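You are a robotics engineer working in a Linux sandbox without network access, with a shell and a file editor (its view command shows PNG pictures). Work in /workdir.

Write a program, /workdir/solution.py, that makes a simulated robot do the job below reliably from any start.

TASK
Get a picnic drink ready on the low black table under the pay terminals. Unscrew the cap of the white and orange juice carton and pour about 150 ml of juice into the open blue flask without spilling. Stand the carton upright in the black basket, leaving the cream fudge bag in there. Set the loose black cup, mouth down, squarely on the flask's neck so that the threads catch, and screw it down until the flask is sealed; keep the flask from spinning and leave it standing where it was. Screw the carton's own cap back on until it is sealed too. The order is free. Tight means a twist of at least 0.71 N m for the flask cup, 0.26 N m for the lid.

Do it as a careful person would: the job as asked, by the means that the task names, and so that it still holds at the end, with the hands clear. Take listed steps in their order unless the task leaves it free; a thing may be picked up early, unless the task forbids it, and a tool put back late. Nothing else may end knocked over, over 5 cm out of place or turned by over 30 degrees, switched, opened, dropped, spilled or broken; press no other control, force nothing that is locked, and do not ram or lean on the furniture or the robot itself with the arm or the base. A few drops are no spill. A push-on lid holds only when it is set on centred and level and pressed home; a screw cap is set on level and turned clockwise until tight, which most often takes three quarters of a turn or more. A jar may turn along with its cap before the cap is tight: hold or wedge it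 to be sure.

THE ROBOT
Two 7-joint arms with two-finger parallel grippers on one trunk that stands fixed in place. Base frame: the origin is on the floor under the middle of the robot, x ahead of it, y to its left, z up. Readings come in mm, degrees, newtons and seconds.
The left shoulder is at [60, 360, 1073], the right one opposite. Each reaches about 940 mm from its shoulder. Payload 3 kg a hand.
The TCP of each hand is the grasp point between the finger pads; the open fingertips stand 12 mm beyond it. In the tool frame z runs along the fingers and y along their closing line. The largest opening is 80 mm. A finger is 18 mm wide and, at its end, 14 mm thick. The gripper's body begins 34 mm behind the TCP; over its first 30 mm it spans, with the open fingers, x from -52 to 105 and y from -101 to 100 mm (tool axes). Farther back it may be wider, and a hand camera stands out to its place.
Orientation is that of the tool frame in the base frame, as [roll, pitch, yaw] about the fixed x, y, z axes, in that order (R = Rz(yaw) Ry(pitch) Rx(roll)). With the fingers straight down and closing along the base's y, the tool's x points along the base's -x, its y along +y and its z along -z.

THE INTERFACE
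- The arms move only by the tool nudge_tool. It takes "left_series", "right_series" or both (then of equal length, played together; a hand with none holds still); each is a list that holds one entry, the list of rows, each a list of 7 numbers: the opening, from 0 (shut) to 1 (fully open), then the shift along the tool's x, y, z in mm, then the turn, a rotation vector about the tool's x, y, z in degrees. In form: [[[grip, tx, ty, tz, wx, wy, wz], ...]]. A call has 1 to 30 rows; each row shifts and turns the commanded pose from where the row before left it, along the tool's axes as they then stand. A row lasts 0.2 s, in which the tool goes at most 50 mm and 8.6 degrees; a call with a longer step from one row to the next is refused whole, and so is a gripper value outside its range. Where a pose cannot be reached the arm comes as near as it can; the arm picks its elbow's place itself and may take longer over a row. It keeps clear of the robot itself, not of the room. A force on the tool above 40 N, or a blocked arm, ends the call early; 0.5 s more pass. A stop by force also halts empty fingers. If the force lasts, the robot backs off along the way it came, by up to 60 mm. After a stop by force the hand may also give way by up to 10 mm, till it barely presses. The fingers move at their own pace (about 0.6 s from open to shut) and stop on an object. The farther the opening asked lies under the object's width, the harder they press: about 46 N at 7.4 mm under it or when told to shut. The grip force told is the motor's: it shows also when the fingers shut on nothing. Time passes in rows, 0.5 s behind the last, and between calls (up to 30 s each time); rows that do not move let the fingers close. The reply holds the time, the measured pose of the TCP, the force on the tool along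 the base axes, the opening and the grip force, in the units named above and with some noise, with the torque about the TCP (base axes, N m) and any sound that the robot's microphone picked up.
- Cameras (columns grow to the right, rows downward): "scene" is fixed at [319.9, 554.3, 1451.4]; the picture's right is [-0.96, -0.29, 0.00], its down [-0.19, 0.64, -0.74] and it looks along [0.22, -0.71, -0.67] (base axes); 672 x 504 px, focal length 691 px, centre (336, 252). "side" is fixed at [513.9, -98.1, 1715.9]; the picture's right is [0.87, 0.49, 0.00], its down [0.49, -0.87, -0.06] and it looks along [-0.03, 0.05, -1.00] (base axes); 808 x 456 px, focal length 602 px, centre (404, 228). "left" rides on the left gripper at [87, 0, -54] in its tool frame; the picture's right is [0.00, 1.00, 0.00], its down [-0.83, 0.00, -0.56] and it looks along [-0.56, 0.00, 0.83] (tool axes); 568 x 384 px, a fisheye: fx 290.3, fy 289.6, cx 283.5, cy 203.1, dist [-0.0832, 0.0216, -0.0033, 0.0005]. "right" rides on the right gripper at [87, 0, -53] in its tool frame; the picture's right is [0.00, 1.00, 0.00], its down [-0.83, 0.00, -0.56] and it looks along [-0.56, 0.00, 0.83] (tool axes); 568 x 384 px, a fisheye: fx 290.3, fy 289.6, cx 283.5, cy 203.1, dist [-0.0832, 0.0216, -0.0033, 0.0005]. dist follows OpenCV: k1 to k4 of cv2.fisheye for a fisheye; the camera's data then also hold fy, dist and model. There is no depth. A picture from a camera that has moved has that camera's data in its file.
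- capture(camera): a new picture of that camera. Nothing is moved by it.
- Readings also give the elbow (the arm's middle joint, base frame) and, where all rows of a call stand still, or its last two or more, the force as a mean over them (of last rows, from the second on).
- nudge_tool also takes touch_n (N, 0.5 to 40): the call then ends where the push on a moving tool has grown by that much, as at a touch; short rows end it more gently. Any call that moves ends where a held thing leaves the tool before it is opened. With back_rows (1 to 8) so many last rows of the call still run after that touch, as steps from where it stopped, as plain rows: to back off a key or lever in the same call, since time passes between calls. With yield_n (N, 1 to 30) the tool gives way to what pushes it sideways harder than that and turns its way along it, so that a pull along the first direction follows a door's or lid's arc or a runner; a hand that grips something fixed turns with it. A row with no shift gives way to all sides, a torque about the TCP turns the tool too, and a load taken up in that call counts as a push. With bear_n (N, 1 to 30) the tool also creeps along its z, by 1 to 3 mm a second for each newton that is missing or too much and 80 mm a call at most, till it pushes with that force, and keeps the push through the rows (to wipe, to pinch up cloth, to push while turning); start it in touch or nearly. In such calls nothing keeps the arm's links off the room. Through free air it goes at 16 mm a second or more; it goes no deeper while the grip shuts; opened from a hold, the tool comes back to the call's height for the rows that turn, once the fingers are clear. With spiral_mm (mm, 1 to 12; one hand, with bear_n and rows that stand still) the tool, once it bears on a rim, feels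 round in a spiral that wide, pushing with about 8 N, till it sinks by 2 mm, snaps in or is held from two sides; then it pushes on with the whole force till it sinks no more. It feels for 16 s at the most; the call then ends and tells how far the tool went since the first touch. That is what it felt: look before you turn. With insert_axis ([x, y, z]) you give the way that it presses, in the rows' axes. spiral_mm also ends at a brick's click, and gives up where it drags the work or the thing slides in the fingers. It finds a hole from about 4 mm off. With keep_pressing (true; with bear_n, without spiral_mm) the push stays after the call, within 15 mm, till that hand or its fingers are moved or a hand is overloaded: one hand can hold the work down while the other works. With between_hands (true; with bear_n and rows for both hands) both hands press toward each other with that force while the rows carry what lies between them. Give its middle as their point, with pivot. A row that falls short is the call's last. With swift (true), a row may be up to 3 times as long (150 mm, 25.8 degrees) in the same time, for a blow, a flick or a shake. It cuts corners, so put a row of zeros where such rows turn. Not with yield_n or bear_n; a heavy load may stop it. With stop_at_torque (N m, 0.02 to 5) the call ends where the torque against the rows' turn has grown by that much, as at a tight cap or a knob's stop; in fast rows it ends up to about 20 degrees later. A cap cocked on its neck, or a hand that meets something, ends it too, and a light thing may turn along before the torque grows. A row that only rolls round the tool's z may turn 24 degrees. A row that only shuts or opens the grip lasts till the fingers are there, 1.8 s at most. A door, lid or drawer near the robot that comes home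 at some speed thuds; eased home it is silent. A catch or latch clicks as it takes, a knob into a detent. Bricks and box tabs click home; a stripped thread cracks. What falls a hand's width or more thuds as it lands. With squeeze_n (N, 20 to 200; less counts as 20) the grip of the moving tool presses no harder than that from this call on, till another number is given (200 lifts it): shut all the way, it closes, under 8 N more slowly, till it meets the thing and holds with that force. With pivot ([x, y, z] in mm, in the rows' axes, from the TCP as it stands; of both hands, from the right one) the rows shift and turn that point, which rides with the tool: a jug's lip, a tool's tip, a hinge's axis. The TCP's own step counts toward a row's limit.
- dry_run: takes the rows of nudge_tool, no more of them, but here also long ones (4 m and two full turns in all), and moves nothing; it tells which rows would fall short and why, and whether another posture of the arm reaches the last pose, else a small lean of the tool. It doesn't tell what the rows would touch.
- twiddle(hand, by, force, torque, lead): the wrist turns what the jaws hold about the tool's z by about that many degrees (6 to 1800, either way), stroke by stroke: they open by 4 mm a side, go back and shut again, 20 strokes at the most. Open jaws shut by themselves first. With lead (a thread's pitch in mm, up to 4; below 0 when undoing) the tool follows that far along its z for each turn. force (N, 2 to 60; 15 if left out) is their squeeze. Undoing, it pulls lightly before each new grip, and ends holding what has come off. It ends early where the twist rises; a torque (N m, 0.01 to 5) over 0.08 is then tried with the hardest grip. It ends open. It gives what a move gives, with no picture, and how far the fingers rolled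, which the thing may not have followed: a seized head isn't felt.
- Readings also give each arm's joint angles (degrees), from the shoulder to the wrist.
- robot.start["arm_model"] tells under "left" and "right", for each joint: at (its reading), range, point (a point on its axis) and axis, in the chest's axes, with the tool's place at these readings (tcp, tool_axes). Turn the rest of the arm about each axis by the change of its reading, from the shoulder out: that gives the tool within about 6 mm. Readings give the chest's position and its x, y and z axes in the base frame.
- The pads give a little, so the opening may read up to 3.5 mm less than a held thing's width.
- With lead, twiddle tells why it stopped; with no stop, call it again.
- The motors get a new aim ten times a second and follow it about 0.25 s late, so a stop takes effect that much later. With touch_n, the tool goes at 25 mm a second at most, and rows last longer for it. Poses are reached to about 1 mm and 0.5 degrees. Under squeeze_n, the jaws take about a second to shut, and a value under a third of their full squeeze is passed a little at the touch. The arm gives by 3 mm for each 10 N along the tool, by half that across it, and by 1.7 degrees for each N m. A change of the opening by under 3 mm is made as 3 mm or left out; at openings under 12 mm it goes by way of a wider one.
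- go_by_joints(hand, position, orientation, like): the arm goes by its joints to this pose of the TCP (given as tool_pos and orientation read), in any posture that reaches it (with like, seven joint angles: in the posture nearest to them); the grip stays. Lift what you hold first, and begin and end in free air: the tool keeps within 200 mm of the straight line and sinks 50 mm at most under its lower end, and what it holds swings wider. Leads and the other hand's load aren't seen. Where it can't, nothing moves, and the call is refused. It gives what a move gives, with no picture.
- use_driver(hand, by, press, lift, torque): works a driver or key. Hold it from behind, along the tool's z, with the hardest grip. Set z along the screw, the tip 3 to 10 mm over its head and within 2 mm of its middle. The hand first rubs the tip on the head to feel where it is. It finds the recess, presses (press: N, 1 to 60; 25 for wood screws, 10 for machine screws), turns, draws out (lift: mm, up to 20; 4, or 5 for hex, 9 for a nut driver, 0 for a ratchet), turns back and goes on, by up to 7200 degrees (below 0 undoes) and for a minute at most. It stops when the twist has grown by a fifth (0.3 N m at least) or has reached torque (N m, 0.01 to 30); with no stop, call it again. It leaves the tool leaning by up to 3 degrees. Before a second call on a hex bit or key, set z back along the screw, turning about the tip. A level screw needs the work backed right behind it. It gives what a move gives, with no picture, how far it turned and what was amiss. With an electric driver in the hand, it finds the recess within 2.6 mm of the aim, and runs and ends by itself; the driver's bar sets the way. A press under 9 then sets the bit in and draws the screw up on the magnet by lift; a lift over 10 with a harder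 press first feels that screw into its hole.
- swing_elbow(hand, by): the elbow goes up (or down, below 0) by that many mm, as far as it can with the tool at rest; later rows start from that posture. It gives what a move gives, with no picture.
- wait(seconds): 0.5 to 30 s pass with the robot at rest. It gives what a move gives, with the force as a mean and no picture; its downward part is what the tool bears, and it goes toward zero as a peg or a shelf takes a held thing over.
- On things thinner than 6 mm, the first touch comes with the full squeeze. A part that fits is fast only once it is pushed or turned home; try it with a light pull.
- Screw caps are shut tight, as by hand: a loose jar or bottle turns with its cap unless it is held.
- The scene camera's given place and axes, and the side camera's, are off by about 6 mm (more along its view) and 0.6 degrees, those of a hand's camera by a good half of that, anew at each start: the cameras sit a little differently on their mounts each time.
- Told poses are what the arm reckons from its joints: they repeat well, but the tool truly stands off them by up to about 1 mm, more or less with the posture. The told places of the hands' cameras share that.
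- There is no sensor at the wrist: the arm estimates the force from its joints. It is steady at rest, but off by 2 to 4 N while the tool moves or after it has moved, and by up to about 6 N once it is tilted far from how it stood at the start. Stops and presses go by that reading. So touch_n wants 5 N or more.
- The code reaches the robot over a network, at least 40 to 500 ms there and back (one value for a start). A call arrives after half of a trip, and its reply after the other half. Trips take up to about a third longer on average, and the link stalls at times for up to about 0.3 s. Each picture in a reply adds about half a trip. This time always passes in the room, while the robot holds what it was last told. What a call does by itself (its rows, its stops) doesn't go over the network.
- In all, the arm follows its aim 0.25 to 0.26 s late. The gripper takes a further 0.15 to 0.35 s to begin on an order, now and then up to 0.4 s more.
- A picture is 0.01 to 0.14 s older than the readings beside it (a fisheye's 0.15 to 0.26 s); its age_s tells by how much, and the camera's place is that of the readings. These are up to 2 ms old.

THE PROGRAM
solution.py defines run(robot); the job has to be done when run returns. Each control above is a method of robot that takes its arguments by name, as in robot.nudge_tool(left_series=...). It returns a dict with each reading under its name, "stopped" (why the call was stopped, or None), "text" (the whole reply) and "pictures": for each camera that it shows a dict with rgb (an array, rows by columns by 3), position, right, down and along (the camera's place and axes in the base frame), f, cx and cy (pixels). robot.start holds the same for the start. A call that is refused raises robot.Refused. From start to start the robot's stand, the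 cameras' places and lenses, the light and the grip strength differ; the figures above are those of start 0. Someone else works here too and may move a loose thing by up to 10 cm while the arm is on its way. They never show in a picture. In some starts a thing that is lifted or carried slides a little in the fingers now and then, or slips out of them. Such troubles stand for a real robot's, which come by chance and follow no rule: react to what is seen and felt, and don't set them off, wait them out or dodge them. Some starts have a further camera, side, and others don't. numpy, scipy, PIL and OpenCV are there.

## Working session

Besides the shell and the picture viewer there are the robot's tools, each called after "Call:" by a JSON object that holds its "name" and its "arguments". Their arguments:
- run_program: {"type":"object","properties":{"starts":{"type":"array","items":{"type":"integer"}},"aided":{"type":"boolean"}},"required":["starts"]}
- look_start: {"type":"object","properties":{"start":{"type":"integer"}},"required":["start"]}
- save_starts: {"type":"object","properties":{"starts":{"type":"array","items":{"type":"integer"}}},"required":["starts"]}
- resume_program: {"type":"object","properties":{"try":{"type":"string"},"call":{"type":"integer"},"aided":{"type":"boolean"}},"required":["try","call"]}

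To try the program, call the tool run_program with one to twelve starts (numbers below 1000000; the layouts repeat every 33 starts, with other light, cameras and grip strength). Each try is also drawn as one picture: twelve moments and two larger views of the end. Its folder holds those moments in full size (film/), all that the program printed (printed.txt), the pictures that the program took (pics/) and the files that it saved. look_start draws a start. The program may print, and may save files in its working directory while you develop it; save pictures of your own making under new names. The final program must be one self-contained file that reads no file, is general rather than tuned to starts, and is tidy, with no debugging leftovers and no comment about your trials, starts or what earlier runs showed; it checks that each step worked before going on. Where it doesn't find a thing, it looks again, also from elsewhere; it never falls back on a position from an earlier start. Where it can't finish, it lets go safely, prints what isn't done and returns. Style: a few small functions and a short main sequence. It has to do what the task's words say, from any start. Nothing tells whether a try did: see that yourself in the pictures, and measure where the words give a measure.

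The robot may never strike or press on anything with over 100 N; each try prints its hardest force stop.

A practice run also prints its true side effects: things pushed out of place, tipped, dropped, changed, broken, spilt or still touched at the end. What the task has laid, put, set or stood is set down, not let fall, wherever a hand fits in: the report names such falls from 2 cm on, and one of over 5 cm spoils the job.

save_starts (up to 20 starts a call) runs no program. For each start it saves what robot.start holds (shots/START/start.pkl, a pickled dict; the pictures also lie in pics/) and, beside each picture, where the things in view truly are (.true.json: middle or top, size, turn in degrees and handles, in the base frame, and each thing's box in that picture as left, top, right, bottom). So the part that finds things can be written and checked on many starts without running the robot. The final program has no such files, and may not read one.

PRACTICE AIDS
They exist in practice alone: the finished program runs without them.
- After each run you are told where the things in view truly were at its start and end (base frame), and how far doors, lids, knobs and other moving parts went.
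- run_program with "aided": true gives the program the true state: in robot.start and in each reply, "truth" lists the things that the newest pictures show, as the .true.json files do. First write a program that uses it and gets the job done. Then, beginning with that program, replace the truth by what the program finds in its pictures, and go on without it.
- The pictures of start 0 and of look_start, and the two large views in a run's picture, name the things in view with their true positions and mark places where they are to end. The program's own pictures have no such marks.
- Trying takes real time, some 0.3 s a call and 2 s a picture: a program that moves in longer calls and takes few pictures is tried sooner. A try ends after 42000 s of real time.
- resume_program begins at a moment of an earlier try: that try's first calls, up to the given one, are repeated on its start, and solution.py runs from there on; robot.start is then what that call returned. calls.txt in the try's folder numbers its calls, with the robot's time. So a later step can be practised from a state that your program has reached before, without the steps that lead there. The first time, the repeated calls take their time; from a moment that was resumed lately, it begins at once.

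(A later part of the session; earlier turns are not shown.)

View /workdir/dev/m2.png

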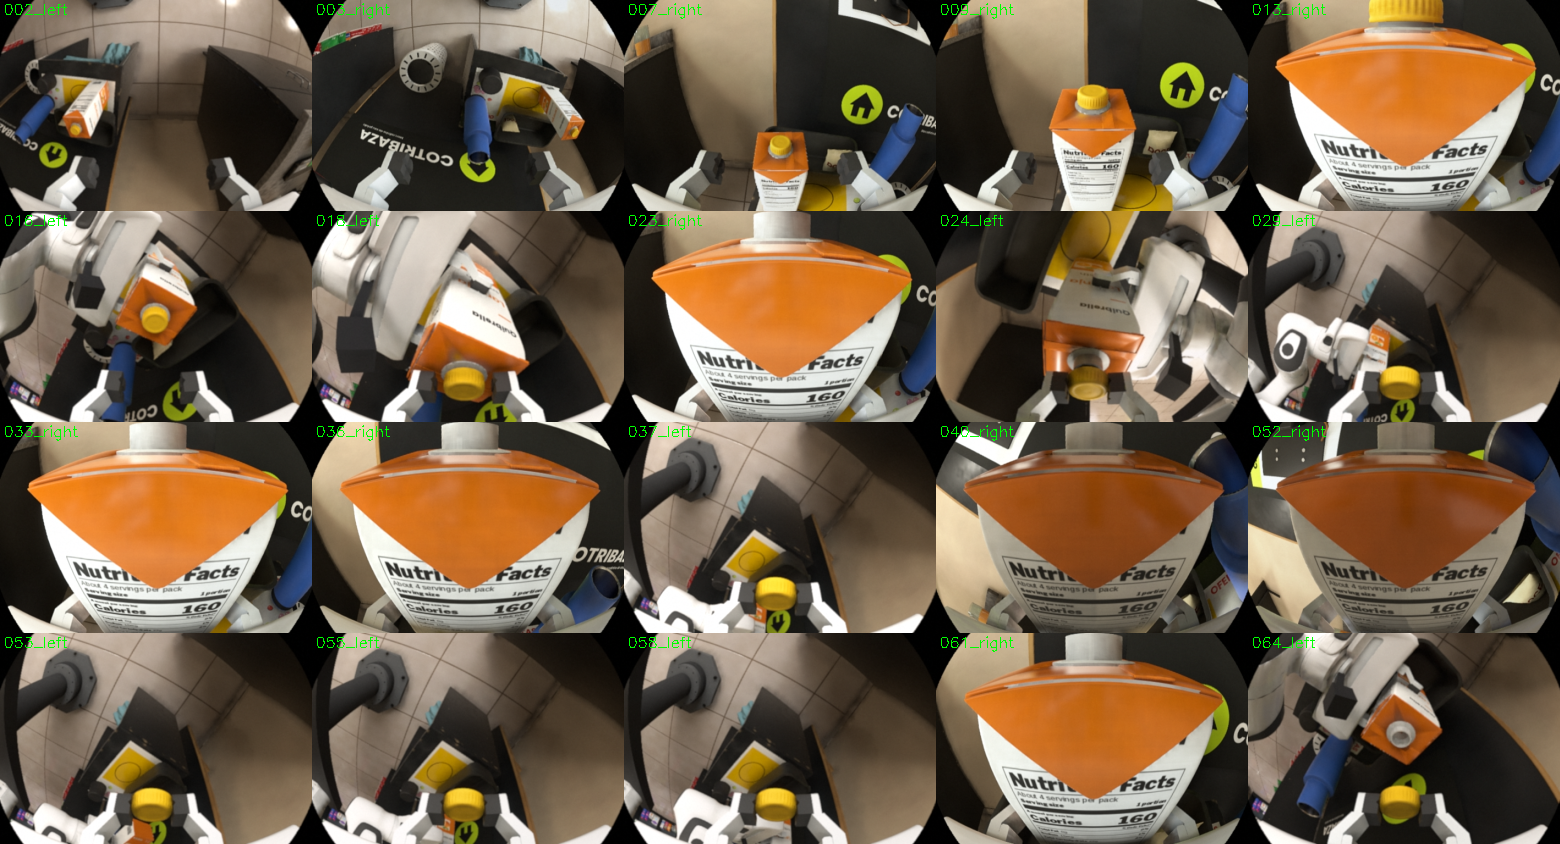

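View /workdir/dev/m1.png

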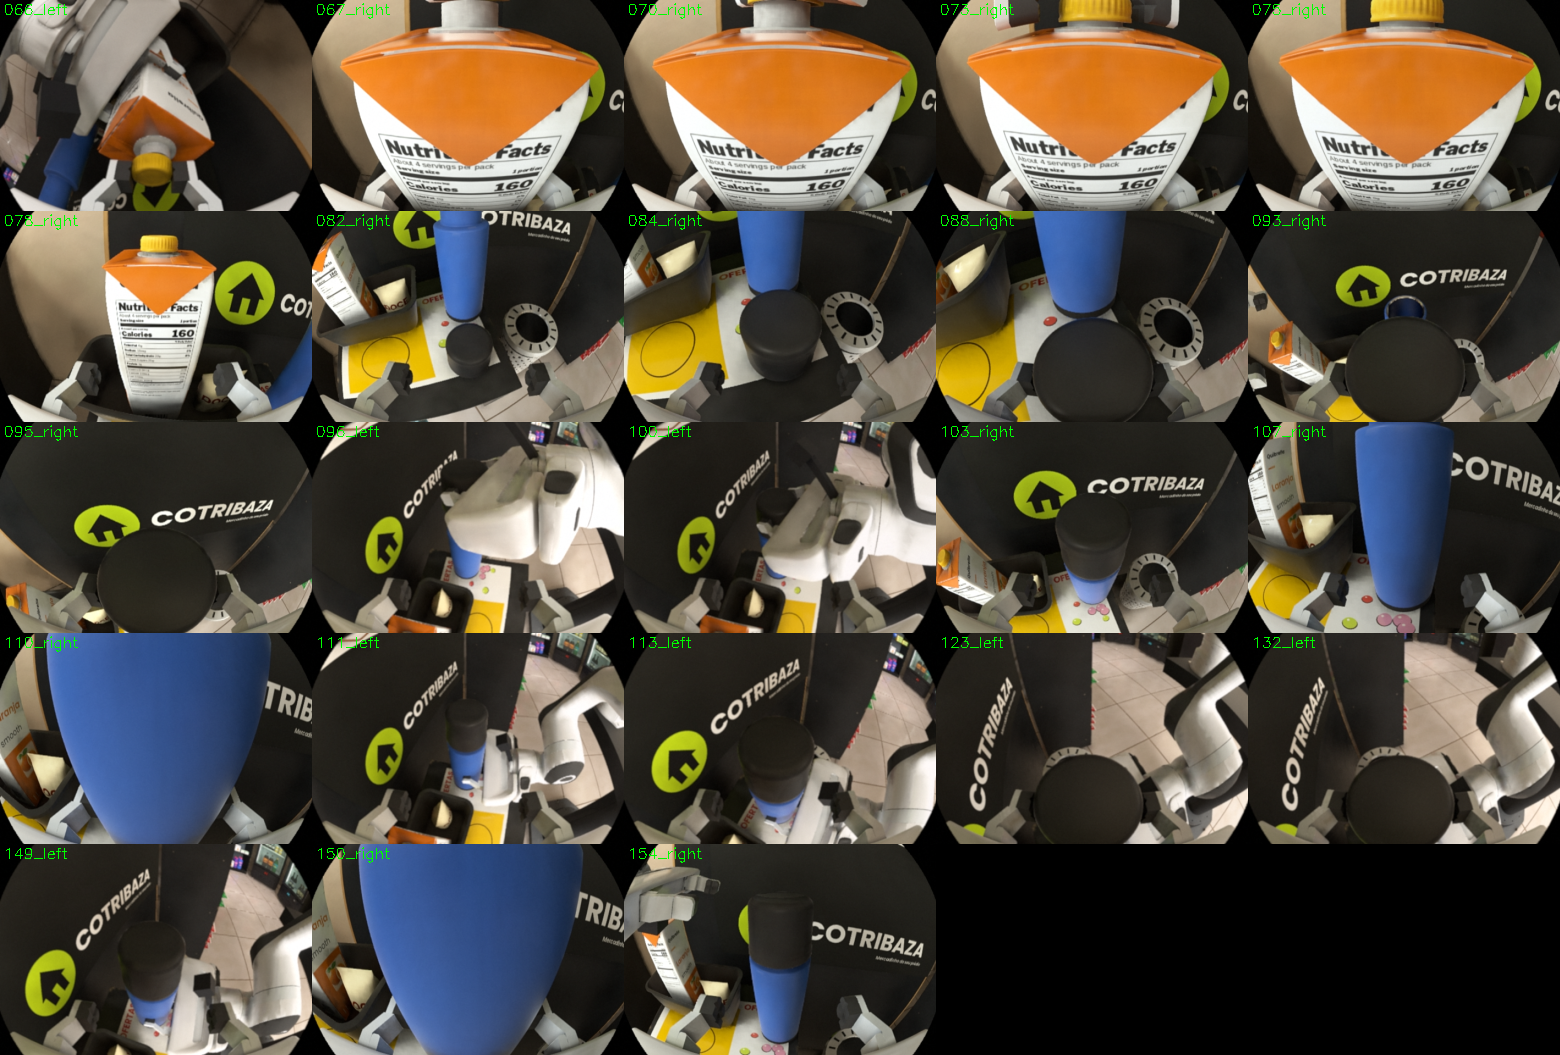

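```bash
cd /workdir && ls . dev runs && nproc && free -g && cat dev/lib.py && cat dev/e8.py && cat dev/mk.sh
```

```text
.:
dev
pics
runs
shots
solution.py
start0

dev:
draw.py
e1.py
e2.py
e3.py
e4.py
e5.py
e6.py
e7.py
e8.py
geo.py
j1.py
k1.py
kin.py
lib.py
m1.png
m2.png
mk.sh
mont.py
pm.py
s1.py
s2.py
s3.py
s4.py
s5.py
s6.py
s7.py
s8.py
sim.py
summ.py
t1.py
t2.py
t3.py
t4.py
t5.py
t6.py

runs:
003_start0
004_start1
005_start0
006_start0
007_start0
008_start0
009_start0
010_start3
010_start4
2
               total        used        free      shared  buff/cache   available
Mem:               3           0           3           0           0           3
Swap:              0           0           0
import json, warnings
warnings.simplefilter('ignore')
import numpy as np
import cv2
from scipy.spatial.transform import Rotation as Rot
np.set_printoptions(precision=2, suppress=True, linewidth=160)
UP = np.array([0., 0., 1.])

def rot(axis, deg):
    return Rot.from_rotvec(np.radians(deg) * np.asarray(axis, float)).as_matrix()

def pose(az, dip, roll=0):
    a, d = np.radians([az, dip])
    z = np.array([np.cos(a) * np.cos(d), np.sin(a) * np.cos(d), -np.sin(d)])
    x = np.array([np.cos(a) * np.sin(d), np.sin(a) * np.sin(d), np.cos(d)])
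    return np.c_[x, np.cross(z, x), z] @ rot(UP, roll)

class Bot:
    def __init__(s, robot):
        s.robot = robot; s.r = robot.start if 'left_tool_pos' in robot.start else robot.wait(seconds=0.5)
        s.grip = {h: (0.0 if s.r[h + '_grip_force'] > 5 else s.r[h + '_grip_width'] / 80) for h in ('left', 'right')}
        s.truth = {}
        s.note(s.r)
    def note(s, r):
        if 'left_tool_pos' in r: s.r = r
        for t in r.get('truth', []) or []:
            if 'centre' in t or 'basket' not in t['name']: s.truth[t['name']] = t
        return r
    def p(s, h): return np.array(s.r[h + '_tool_pos'], float)
    def R(s, h): return Rot.from_euler('xyz', s.r[h + '_orientation'], degrees=True).as_matrix()
    def f(s, h): return np.array(s.r[h + '_contact_force'], float)
    def m(s, h): return np.array(s.r[h + '_moment'], float)
    def q(s, h): return np.array(s.r[h + '_joint angles'], float)
    def w(s, h): return s.r[h + '_grip_width']
    def show(s, h, tag=''):
        print(f"{s.r['time_s']:.1f} {tag} {h} p{s.p(h)} o{s.r[h+'_orientation']} q{s.q(h).round(0)} f{s.f(h)} m{s.m(h)} w{s.w(h)} gf{s.r[h+'_grip_force']} stop={s.r['stopped']}")
    def rows(s, h, path):
        p, R = s.p(h), s.R(h); out = []
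        for p2, R2 in path:
            out.append([s.grip[h], *(R.T @ (p2 - p)), *np.degrees(Rot.from_matrix(R.T @ R2).as_rotvec())])
            p, R = p2, R2
        return [[float(v) for v in r] for r in out]
    def play(s, h, rows, **kw):
        for i in range(0, len(rows), 30):
            r = s.note(s.robot.nudge_tool(**{h + '_series': [rows[i:i + 30]]}, **kw))
            extra = [l for l in r['text'].split('\n') if not l.startswith(('left_', 'right_', 'chest', 'time_s')) and 'joints allow' not in l]
            if extra: print('   >>', ' / '.join(extra))
            if r['stopped']: break
        return r
    def line(s, h, p2=None, R2=None, mm=35, deg=7):
        p, R = s.p(h), s.R(h)
        p2 = p if p2 is None else np.asarray(p2, float); R2 = R if R2 is None else R2
        w = Rot.from_matrix(R2 @ R.T).as_rotvec()
        n = max(1, int(np.ceil(max(np.linalg.norm(p2 - p) / mm, np.degrees(np.linalg.norm(w)) / deg))))
        return [(p + (p2 - p) * k / n, Rot.from_rotvec(w * k / n).as_matrix() @ R) for k in range(1, n + 1)]
    def move(s, h, p2=None, R2=None, mm=35, deg=7, **kw):
        return s.play(h, s.rows(h, s.line(h, p2, R2, mm, deg)), **kw)
    def jaw(s, h, mm, **kw):
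        s.grip[h] = float(np.clip(mm / 80, 0, 1))
        return s.play(h, [[s.grip[h], 0, 0, 0, 0, 0, 0]], **kw)
    def joints(s, h, p, R, like):
        return s.note(s.robot.go_by_joints(hand=h, position=[float(v) for v in p], orientation=[float(v) for v in Rot.from_matrix(R).as_euler('xyz', degrees=True)], like=[float(v) for v in like]))
    def mf(s, h): return np.array(s.r[h + '_mean force'], float)
    def wait(s, t): return s.note(s.robot.wait(seconds=t))
    def pic(s, cam):
        r = s.note(s.robot.capture(camera=cam)); return r['pictures'][cam]
    def extra(s, r):
        e = [l for l in r['text'].split('\n') if not l.startswith(('left_', 'right_', 'chest', 'time_s')) and 'joints allow' not in l]
        if e: print('   >>', ' / '.join(e))
    def tr(s, *names):
        for n in names: print('   T', {k: v for k, v in s.truth.get(n, {}).items() if k not in ('box', 'size')})

import time
class Timed:
    def __init__(s, robot):
        s._r = robot; s.start = robot.start; s.Refused = robot.Refused; s.log = []; s.t = robot.start.get('time_s', 0); print('WALL start', time.strftime('%H:%M:%S'))
    def __getattr__(s, name):
        def call(**kw):
            t = time.time(); r = getattr(s._r, name)(**kw); t2 = r.get('time_s', s.t)
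            s.log.append(f"{name[:2]}{t2:.0f}:{time.time() - t:.0f}"); s.t = t2
            return r
        return call
    def report(s): print('WALL end', time.strftime('%H:%M:%S'), ' '.join(s.log))
def xy(b, n): return np.r_[b.truth[n]['centre'][:2], 0.]
def see(b, cam, tag=''):
    old = {k: v.get('centre') for k, v in b.truth.items()}
    b.pic(cam)
    for k, v in b.truth.items():
        if 'centre' in v and 'terminal' not in k and old.get(k) and np.abs(np.subtract(old[k], v['centre'])).max() > 1.5:
            print('   T', tag, k, old.get(k), '->', v['centre'], v.get('yaw'), v.get('tilt'))
def both(b, pl, pr):
    n = max(len(pl), len(pr)); pl = pl + pl[-1:] * (n - len(pl)); pr = pr + pr[-1:] * (n - len(pr))
    r = b.note(b.robot.nudge_tool(left_series=[b.rows('left', pl)], right_series=[b.rows('right', pr)])); b.extra(r)

L, Rr = 'left', 'right'
def uncap(b):
    both(b, b.line(L, [420, 280, 1000]), b.line(Rr, [400, -220, 1000])); see(b, L); see(b, Rr)
    b.joints(Rr, [470, -80, 900], pose(0, 0), [72, 20, -19, 150, -124, 78, -6])
    C = xy(b, 'juice carton'); b.move(Rr, C + [-85, 0, 850]); see(b, Rr)
    C = xy(b, 'juice carton'); b.move(Rr, C + [-70, 0, 770]); see(b, Rr); C = xy(b, 'juice carton')
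    b.play(Rr, b.rows(Rr, b.line(Rr, C + [-40, 0, 720], mm=20) + [(C + [-40 + 8 * k, 0, 720 - 5 * k], pose(0, 0)) for k in range(1, 5)]))
    b.jaw(Rr, 0, squeeze_n=28); b.show(Rr, 'held'); see(b, Rr); C = xy(b, 'lid')
    b.grip[L] = 38 / 80; Rc = pose(120, 90)
    b.move(L, C + [0, 0, 870], Rc); see(b, L); q7 = b.q(L)[6]
    b.move(L, C + [0, 0, 792], mm=20); see(b, L); b.show(L)
    b.jaw(L, 0); b.show(L, 'cap'); b.show(Rr)
    for i in range(3):
        r = b.note(b.robot.twiddle(hand=L, by=-450, force=30, lead=-3)); b.extra(r); b.show(L, 'twiddle')
        if r['stopped'] and 'come off' in r['stopped']: break
    b.grip[L] = 0; b.move(L, b.p(L) + [0, 0, 6], mm=6); see(b, Rr); see(b, L)
    b.move(L, b.p(L) + [0, 0, 90])
    d = np.degrees(Rot.from_matrix(b.R(L).T @ Rc).as_rotvec()[2]); want = b.q(L)[6] - q7
    d += 360 * round((want - d) / 360); n = int(abs(d) / 22) + 1; print('unroll', d, want)
    b.play(L, [[0, 0, 0, 0, 0, 0, d / n]] * n); b.show(L)
    b.move(L, [520, C[1] + 260, 930], Rc); see(b, L); b.show(L)

def pour(b, last):
    F = xy(b, 'vacuum flask'); Rl = pose(-10, 0); fw = Rl[:, 1]
    b.wait(.5); b.show(Rr, 'before lift'); p = b.p(Rr)
    b.move(Rr, p + [0, 0, 15], mm=5); b.show(Rr, 'lift'); see(b, Rr)
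    def at(t, a=13):
        Rt = Rl @ rot(UP, t); s, c = np.sin(np.radians(max(t, 60))), np.cos(np.radians(max(t, 60)))
        h = 6 + 14 * c + 34.5 * s + max(0, -a - 14 * s + 34.5 * c + 27.5) * c / s + max(0, 55 - t)
        return F + (809 + h) * UP - (a + max(0, 65 - t) * 2.1) * fw - 89 * Rt[:, 0] - 8 * Rt[:, 2], Rt
    b.move(Rr, p + [0, 0, 125]); b.move(Rr, *at(0)); see(b, Rr); see(b, L); F = xy(b, 'vacuum flask')
    b.play(Rr, b.rows(Rr, [at(t) for t in range(5, 56, 5)])); see(b, Rr); b.show(Rr)
    for t in range(62, last, 6):
        b.move(Rr, *at(t), deg=3); a = b.f(Rr); b.wait(.5); c = b.mf(Rr); b.wait(.5); print(t, a, c, b.mf(Rr), b.m(Rr))
    see(b, Rr); see(b, L)
    b.play(Rr, b.rows(Rr, [at(u) for u in np.linspace(t, 0, 14)[1:]])); b.show(Rr)

def basket(b):
    see(b, L); B = xy(b, 'black plastic basket'); y = np.radians(b.truth['black plastic basket']['yaw']); B = B - 15 * np.array([np.cos(y), np.sin(y), 0])
    R = pose(-7, 0); b.move(Rr, B + [0, 0, 810] - 8 * R[:, 2], R); see(b, L); b.show(Rr)
    b.move(Rr, b.p(Rr) + [0, 0, -98], mm=20); b.show(Rr)
    b.move(Rr, b.p(Rr) + [0, 0, -16], mm=1, touch_n=5); b.show(Rr, 'down'); see(b, Rr)
    S = xy(b, 'juice carton'); z = b.p(Rr)[2] - 700
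    b.move(L, S + [0, 0, 880], pose(120, 90)); see(b, L)
    b.move(L, S + [0, 0, 805 + z], mm=20); see(b, L); see(b, Rr); b.show(L)
    b.play(L, [[0] * 7] * 5, bear_n=6); b.show(L, 'bear'); b.show(Rr); see(b, Rr); q7 = b.q(L)[6]
    for i in range(2):
        r = b.note(b.robot.twiddle(hand=L, by=540, force=20, torque=0.42, lead=3)); b.extra(r); b.show(L, 'twiddle'); b.show(Rr)
        if r['stopped']: break
    b.grip[L] = b.w(L) / 80; see(b, Rr); b.tr('lid', 'juice carton')
    b.move(L, b.p(L) + [0, 0, 110]); see(b, Rr)
    b.jaw(Rr, 80); b.move(Rr, b.p(Rr) - 60 * b.R(Rr)[:, 2] + [0, 0, 15], mm=20); see(b, Rr)
    b.grip[L] = 1; b.move(L, [540, S[1] + 200, 930])

def place_cup(b):
    U = xy(b, 'flask cup'); R = pose(-30, 22); z = R[:, 2]
    b.move(Rr, U + [0, 0, 690] - 90 * z, R); see(b, Rr); U = xy(b, 'flask cup')
    b.move(Rr, U + [0, 0, 603] - 60 * z); see(b, Rr); U = xy(b, 'flask cup'); back = 7 * pose(-30, 0)[:, 2]
    b.move(Rr, U + [0, 0, 603] - back, mm=12); b.show(Rr); b.jaw(Rr, 0, squeeze_n=30); b.show(Rr, 'cup'); see(b, Rr); b.tr('flask cup')
    F = xy(b, 'vacuum flask')
    b.joints(L, F + [0, 170, 890], pose(-90, 20), [0, 26, -5, 135, 85, 94, 18]); b.show(L)
    b.move(Rr, b.p(Rr) + [0, 0, 40], mm=20); b.move(Rr, F + [0, 0, 875] - 110 * pose(-30, 0)[:, 2]); see(b, Rr); b.show(Rr); F = xy(b, 'vacuum flask')
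    b.move(Rr, F + [0, 0, 864] - back, mm=20); see(b, Rr); see(b, L); b.tr('flask cup', 'vacuum flask'); b.show(Rr)
    b.move(Rr, b.p(Rr) + [0, 0, -66], mm=1.5, touch_n=6); b.show(Rr, 'cup on'); see(b, L); b.tr('flask cup')
    b.jaw(Rr, 80); b.move(Rr, b.p(Rr) - 70 * z, mm=20); see(b, Rr); b.tr('flask cup')

def screw_cup(b):
    F = xy(b, 'vacuum flask'); R = pose(-5, 0)
    b.move(Rr, F + [0, 0, 720] - 85 * R[:, 2], R); b.move(Rr, F + [0, 0, 655] - 75 * R[:, 2]); see(b, Rr)
    b.move(Rr, F + [0, 0, 655] - 7 * R[:, 2], mm=10); b.show(Rr); b.jaw(Rr, 0, squeeze_n=200); b.show(Rr, 'body'); see(b, Rr); see(b, L)
    zc = b.truth['flask cup']['centre'][2] + 33 - 15
    def at(az, z): return F + [0, 0, z] - 7 * pose(az, 0)[:, 2], pose(az, 20)
    p, R = at(-75, zc); b.move(L, p - 60 * R[:, 2], R); see(b, L); b.move(L, p, mm=12); b.show(L); b.jaw(L, 0)
    for k in range(20):
        m0 = b.m(Rr)[2]; b.show(L, 'gripped')
        r = b.play(L, b.rows(L, [at(az, zc - min(1, i / 3) * 1.2) for i, az in enumerate(np.linspace(-75, -118, 13)[1:])]), stop_at_torque=0.5)
        b.show(L, f'stroke {k}'); print('     R', b.f(Rr), b.m(Rr) - [0, 0, m0], b.w(Rr))
        az = np.degrees(np.arctan2(b.R(L)[1, 2], b.R(L)[0, 2]))
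        if r['stopped']:
            while az > -117 and abs(b.m(Rr)[2] - m0) < 1.15:
                az -= 2; b.move(L, *at(az, zc - 1.2), deg=1); print('     az', round(az), 'L', b.f(L), b.m(L), 'R', b.m(Rr) - [0, 0, m0])
            if abs(b.m(Rr)[2] - m0) >= 1.15: break
        if k % 3 == 2:
            see(b, L); b.tr('flask cup', 'vacuum flask'); zc = b.truth['flask cup']['centre'][2] + 18
        b.grip[L] = 1; rows = [[1, 0, 0, 0, 0, 0, 0]] + b.rows(L, [at(a, zc) for a in np.linspace(az, -75, 7)[1:]]) + [[0, 0, 0, 0, 0, 0, 0]]
        b.play(L, rows); b.grip[L] = 0
    b.jaw(L, 80); b.move(L, b.p(L) - 80 * b.R(L)[:, 2]); see(b, L); see(b, Rr); b.tr('flask cup', 'vacuum flask')
    b.jaw(Rr, 80); b.move(Rr, b.p(Rr) - 75 * b.R(Rr)[:, 2], mm=15); b.move(Rr, b.p(Rr) + [-30, 0, 120]); see(b, Rr)

def run(robot):
    robot = Timed(robot); b = Bot(robot)
    try:
        uncap(b); pour(b, 76); basket(b); place_cup(b); screw_cup(b)
    finally:
        robot.report()
#!/bin/bash
cd /workdir; cat dev/lib.py "$1" > solution.py
```

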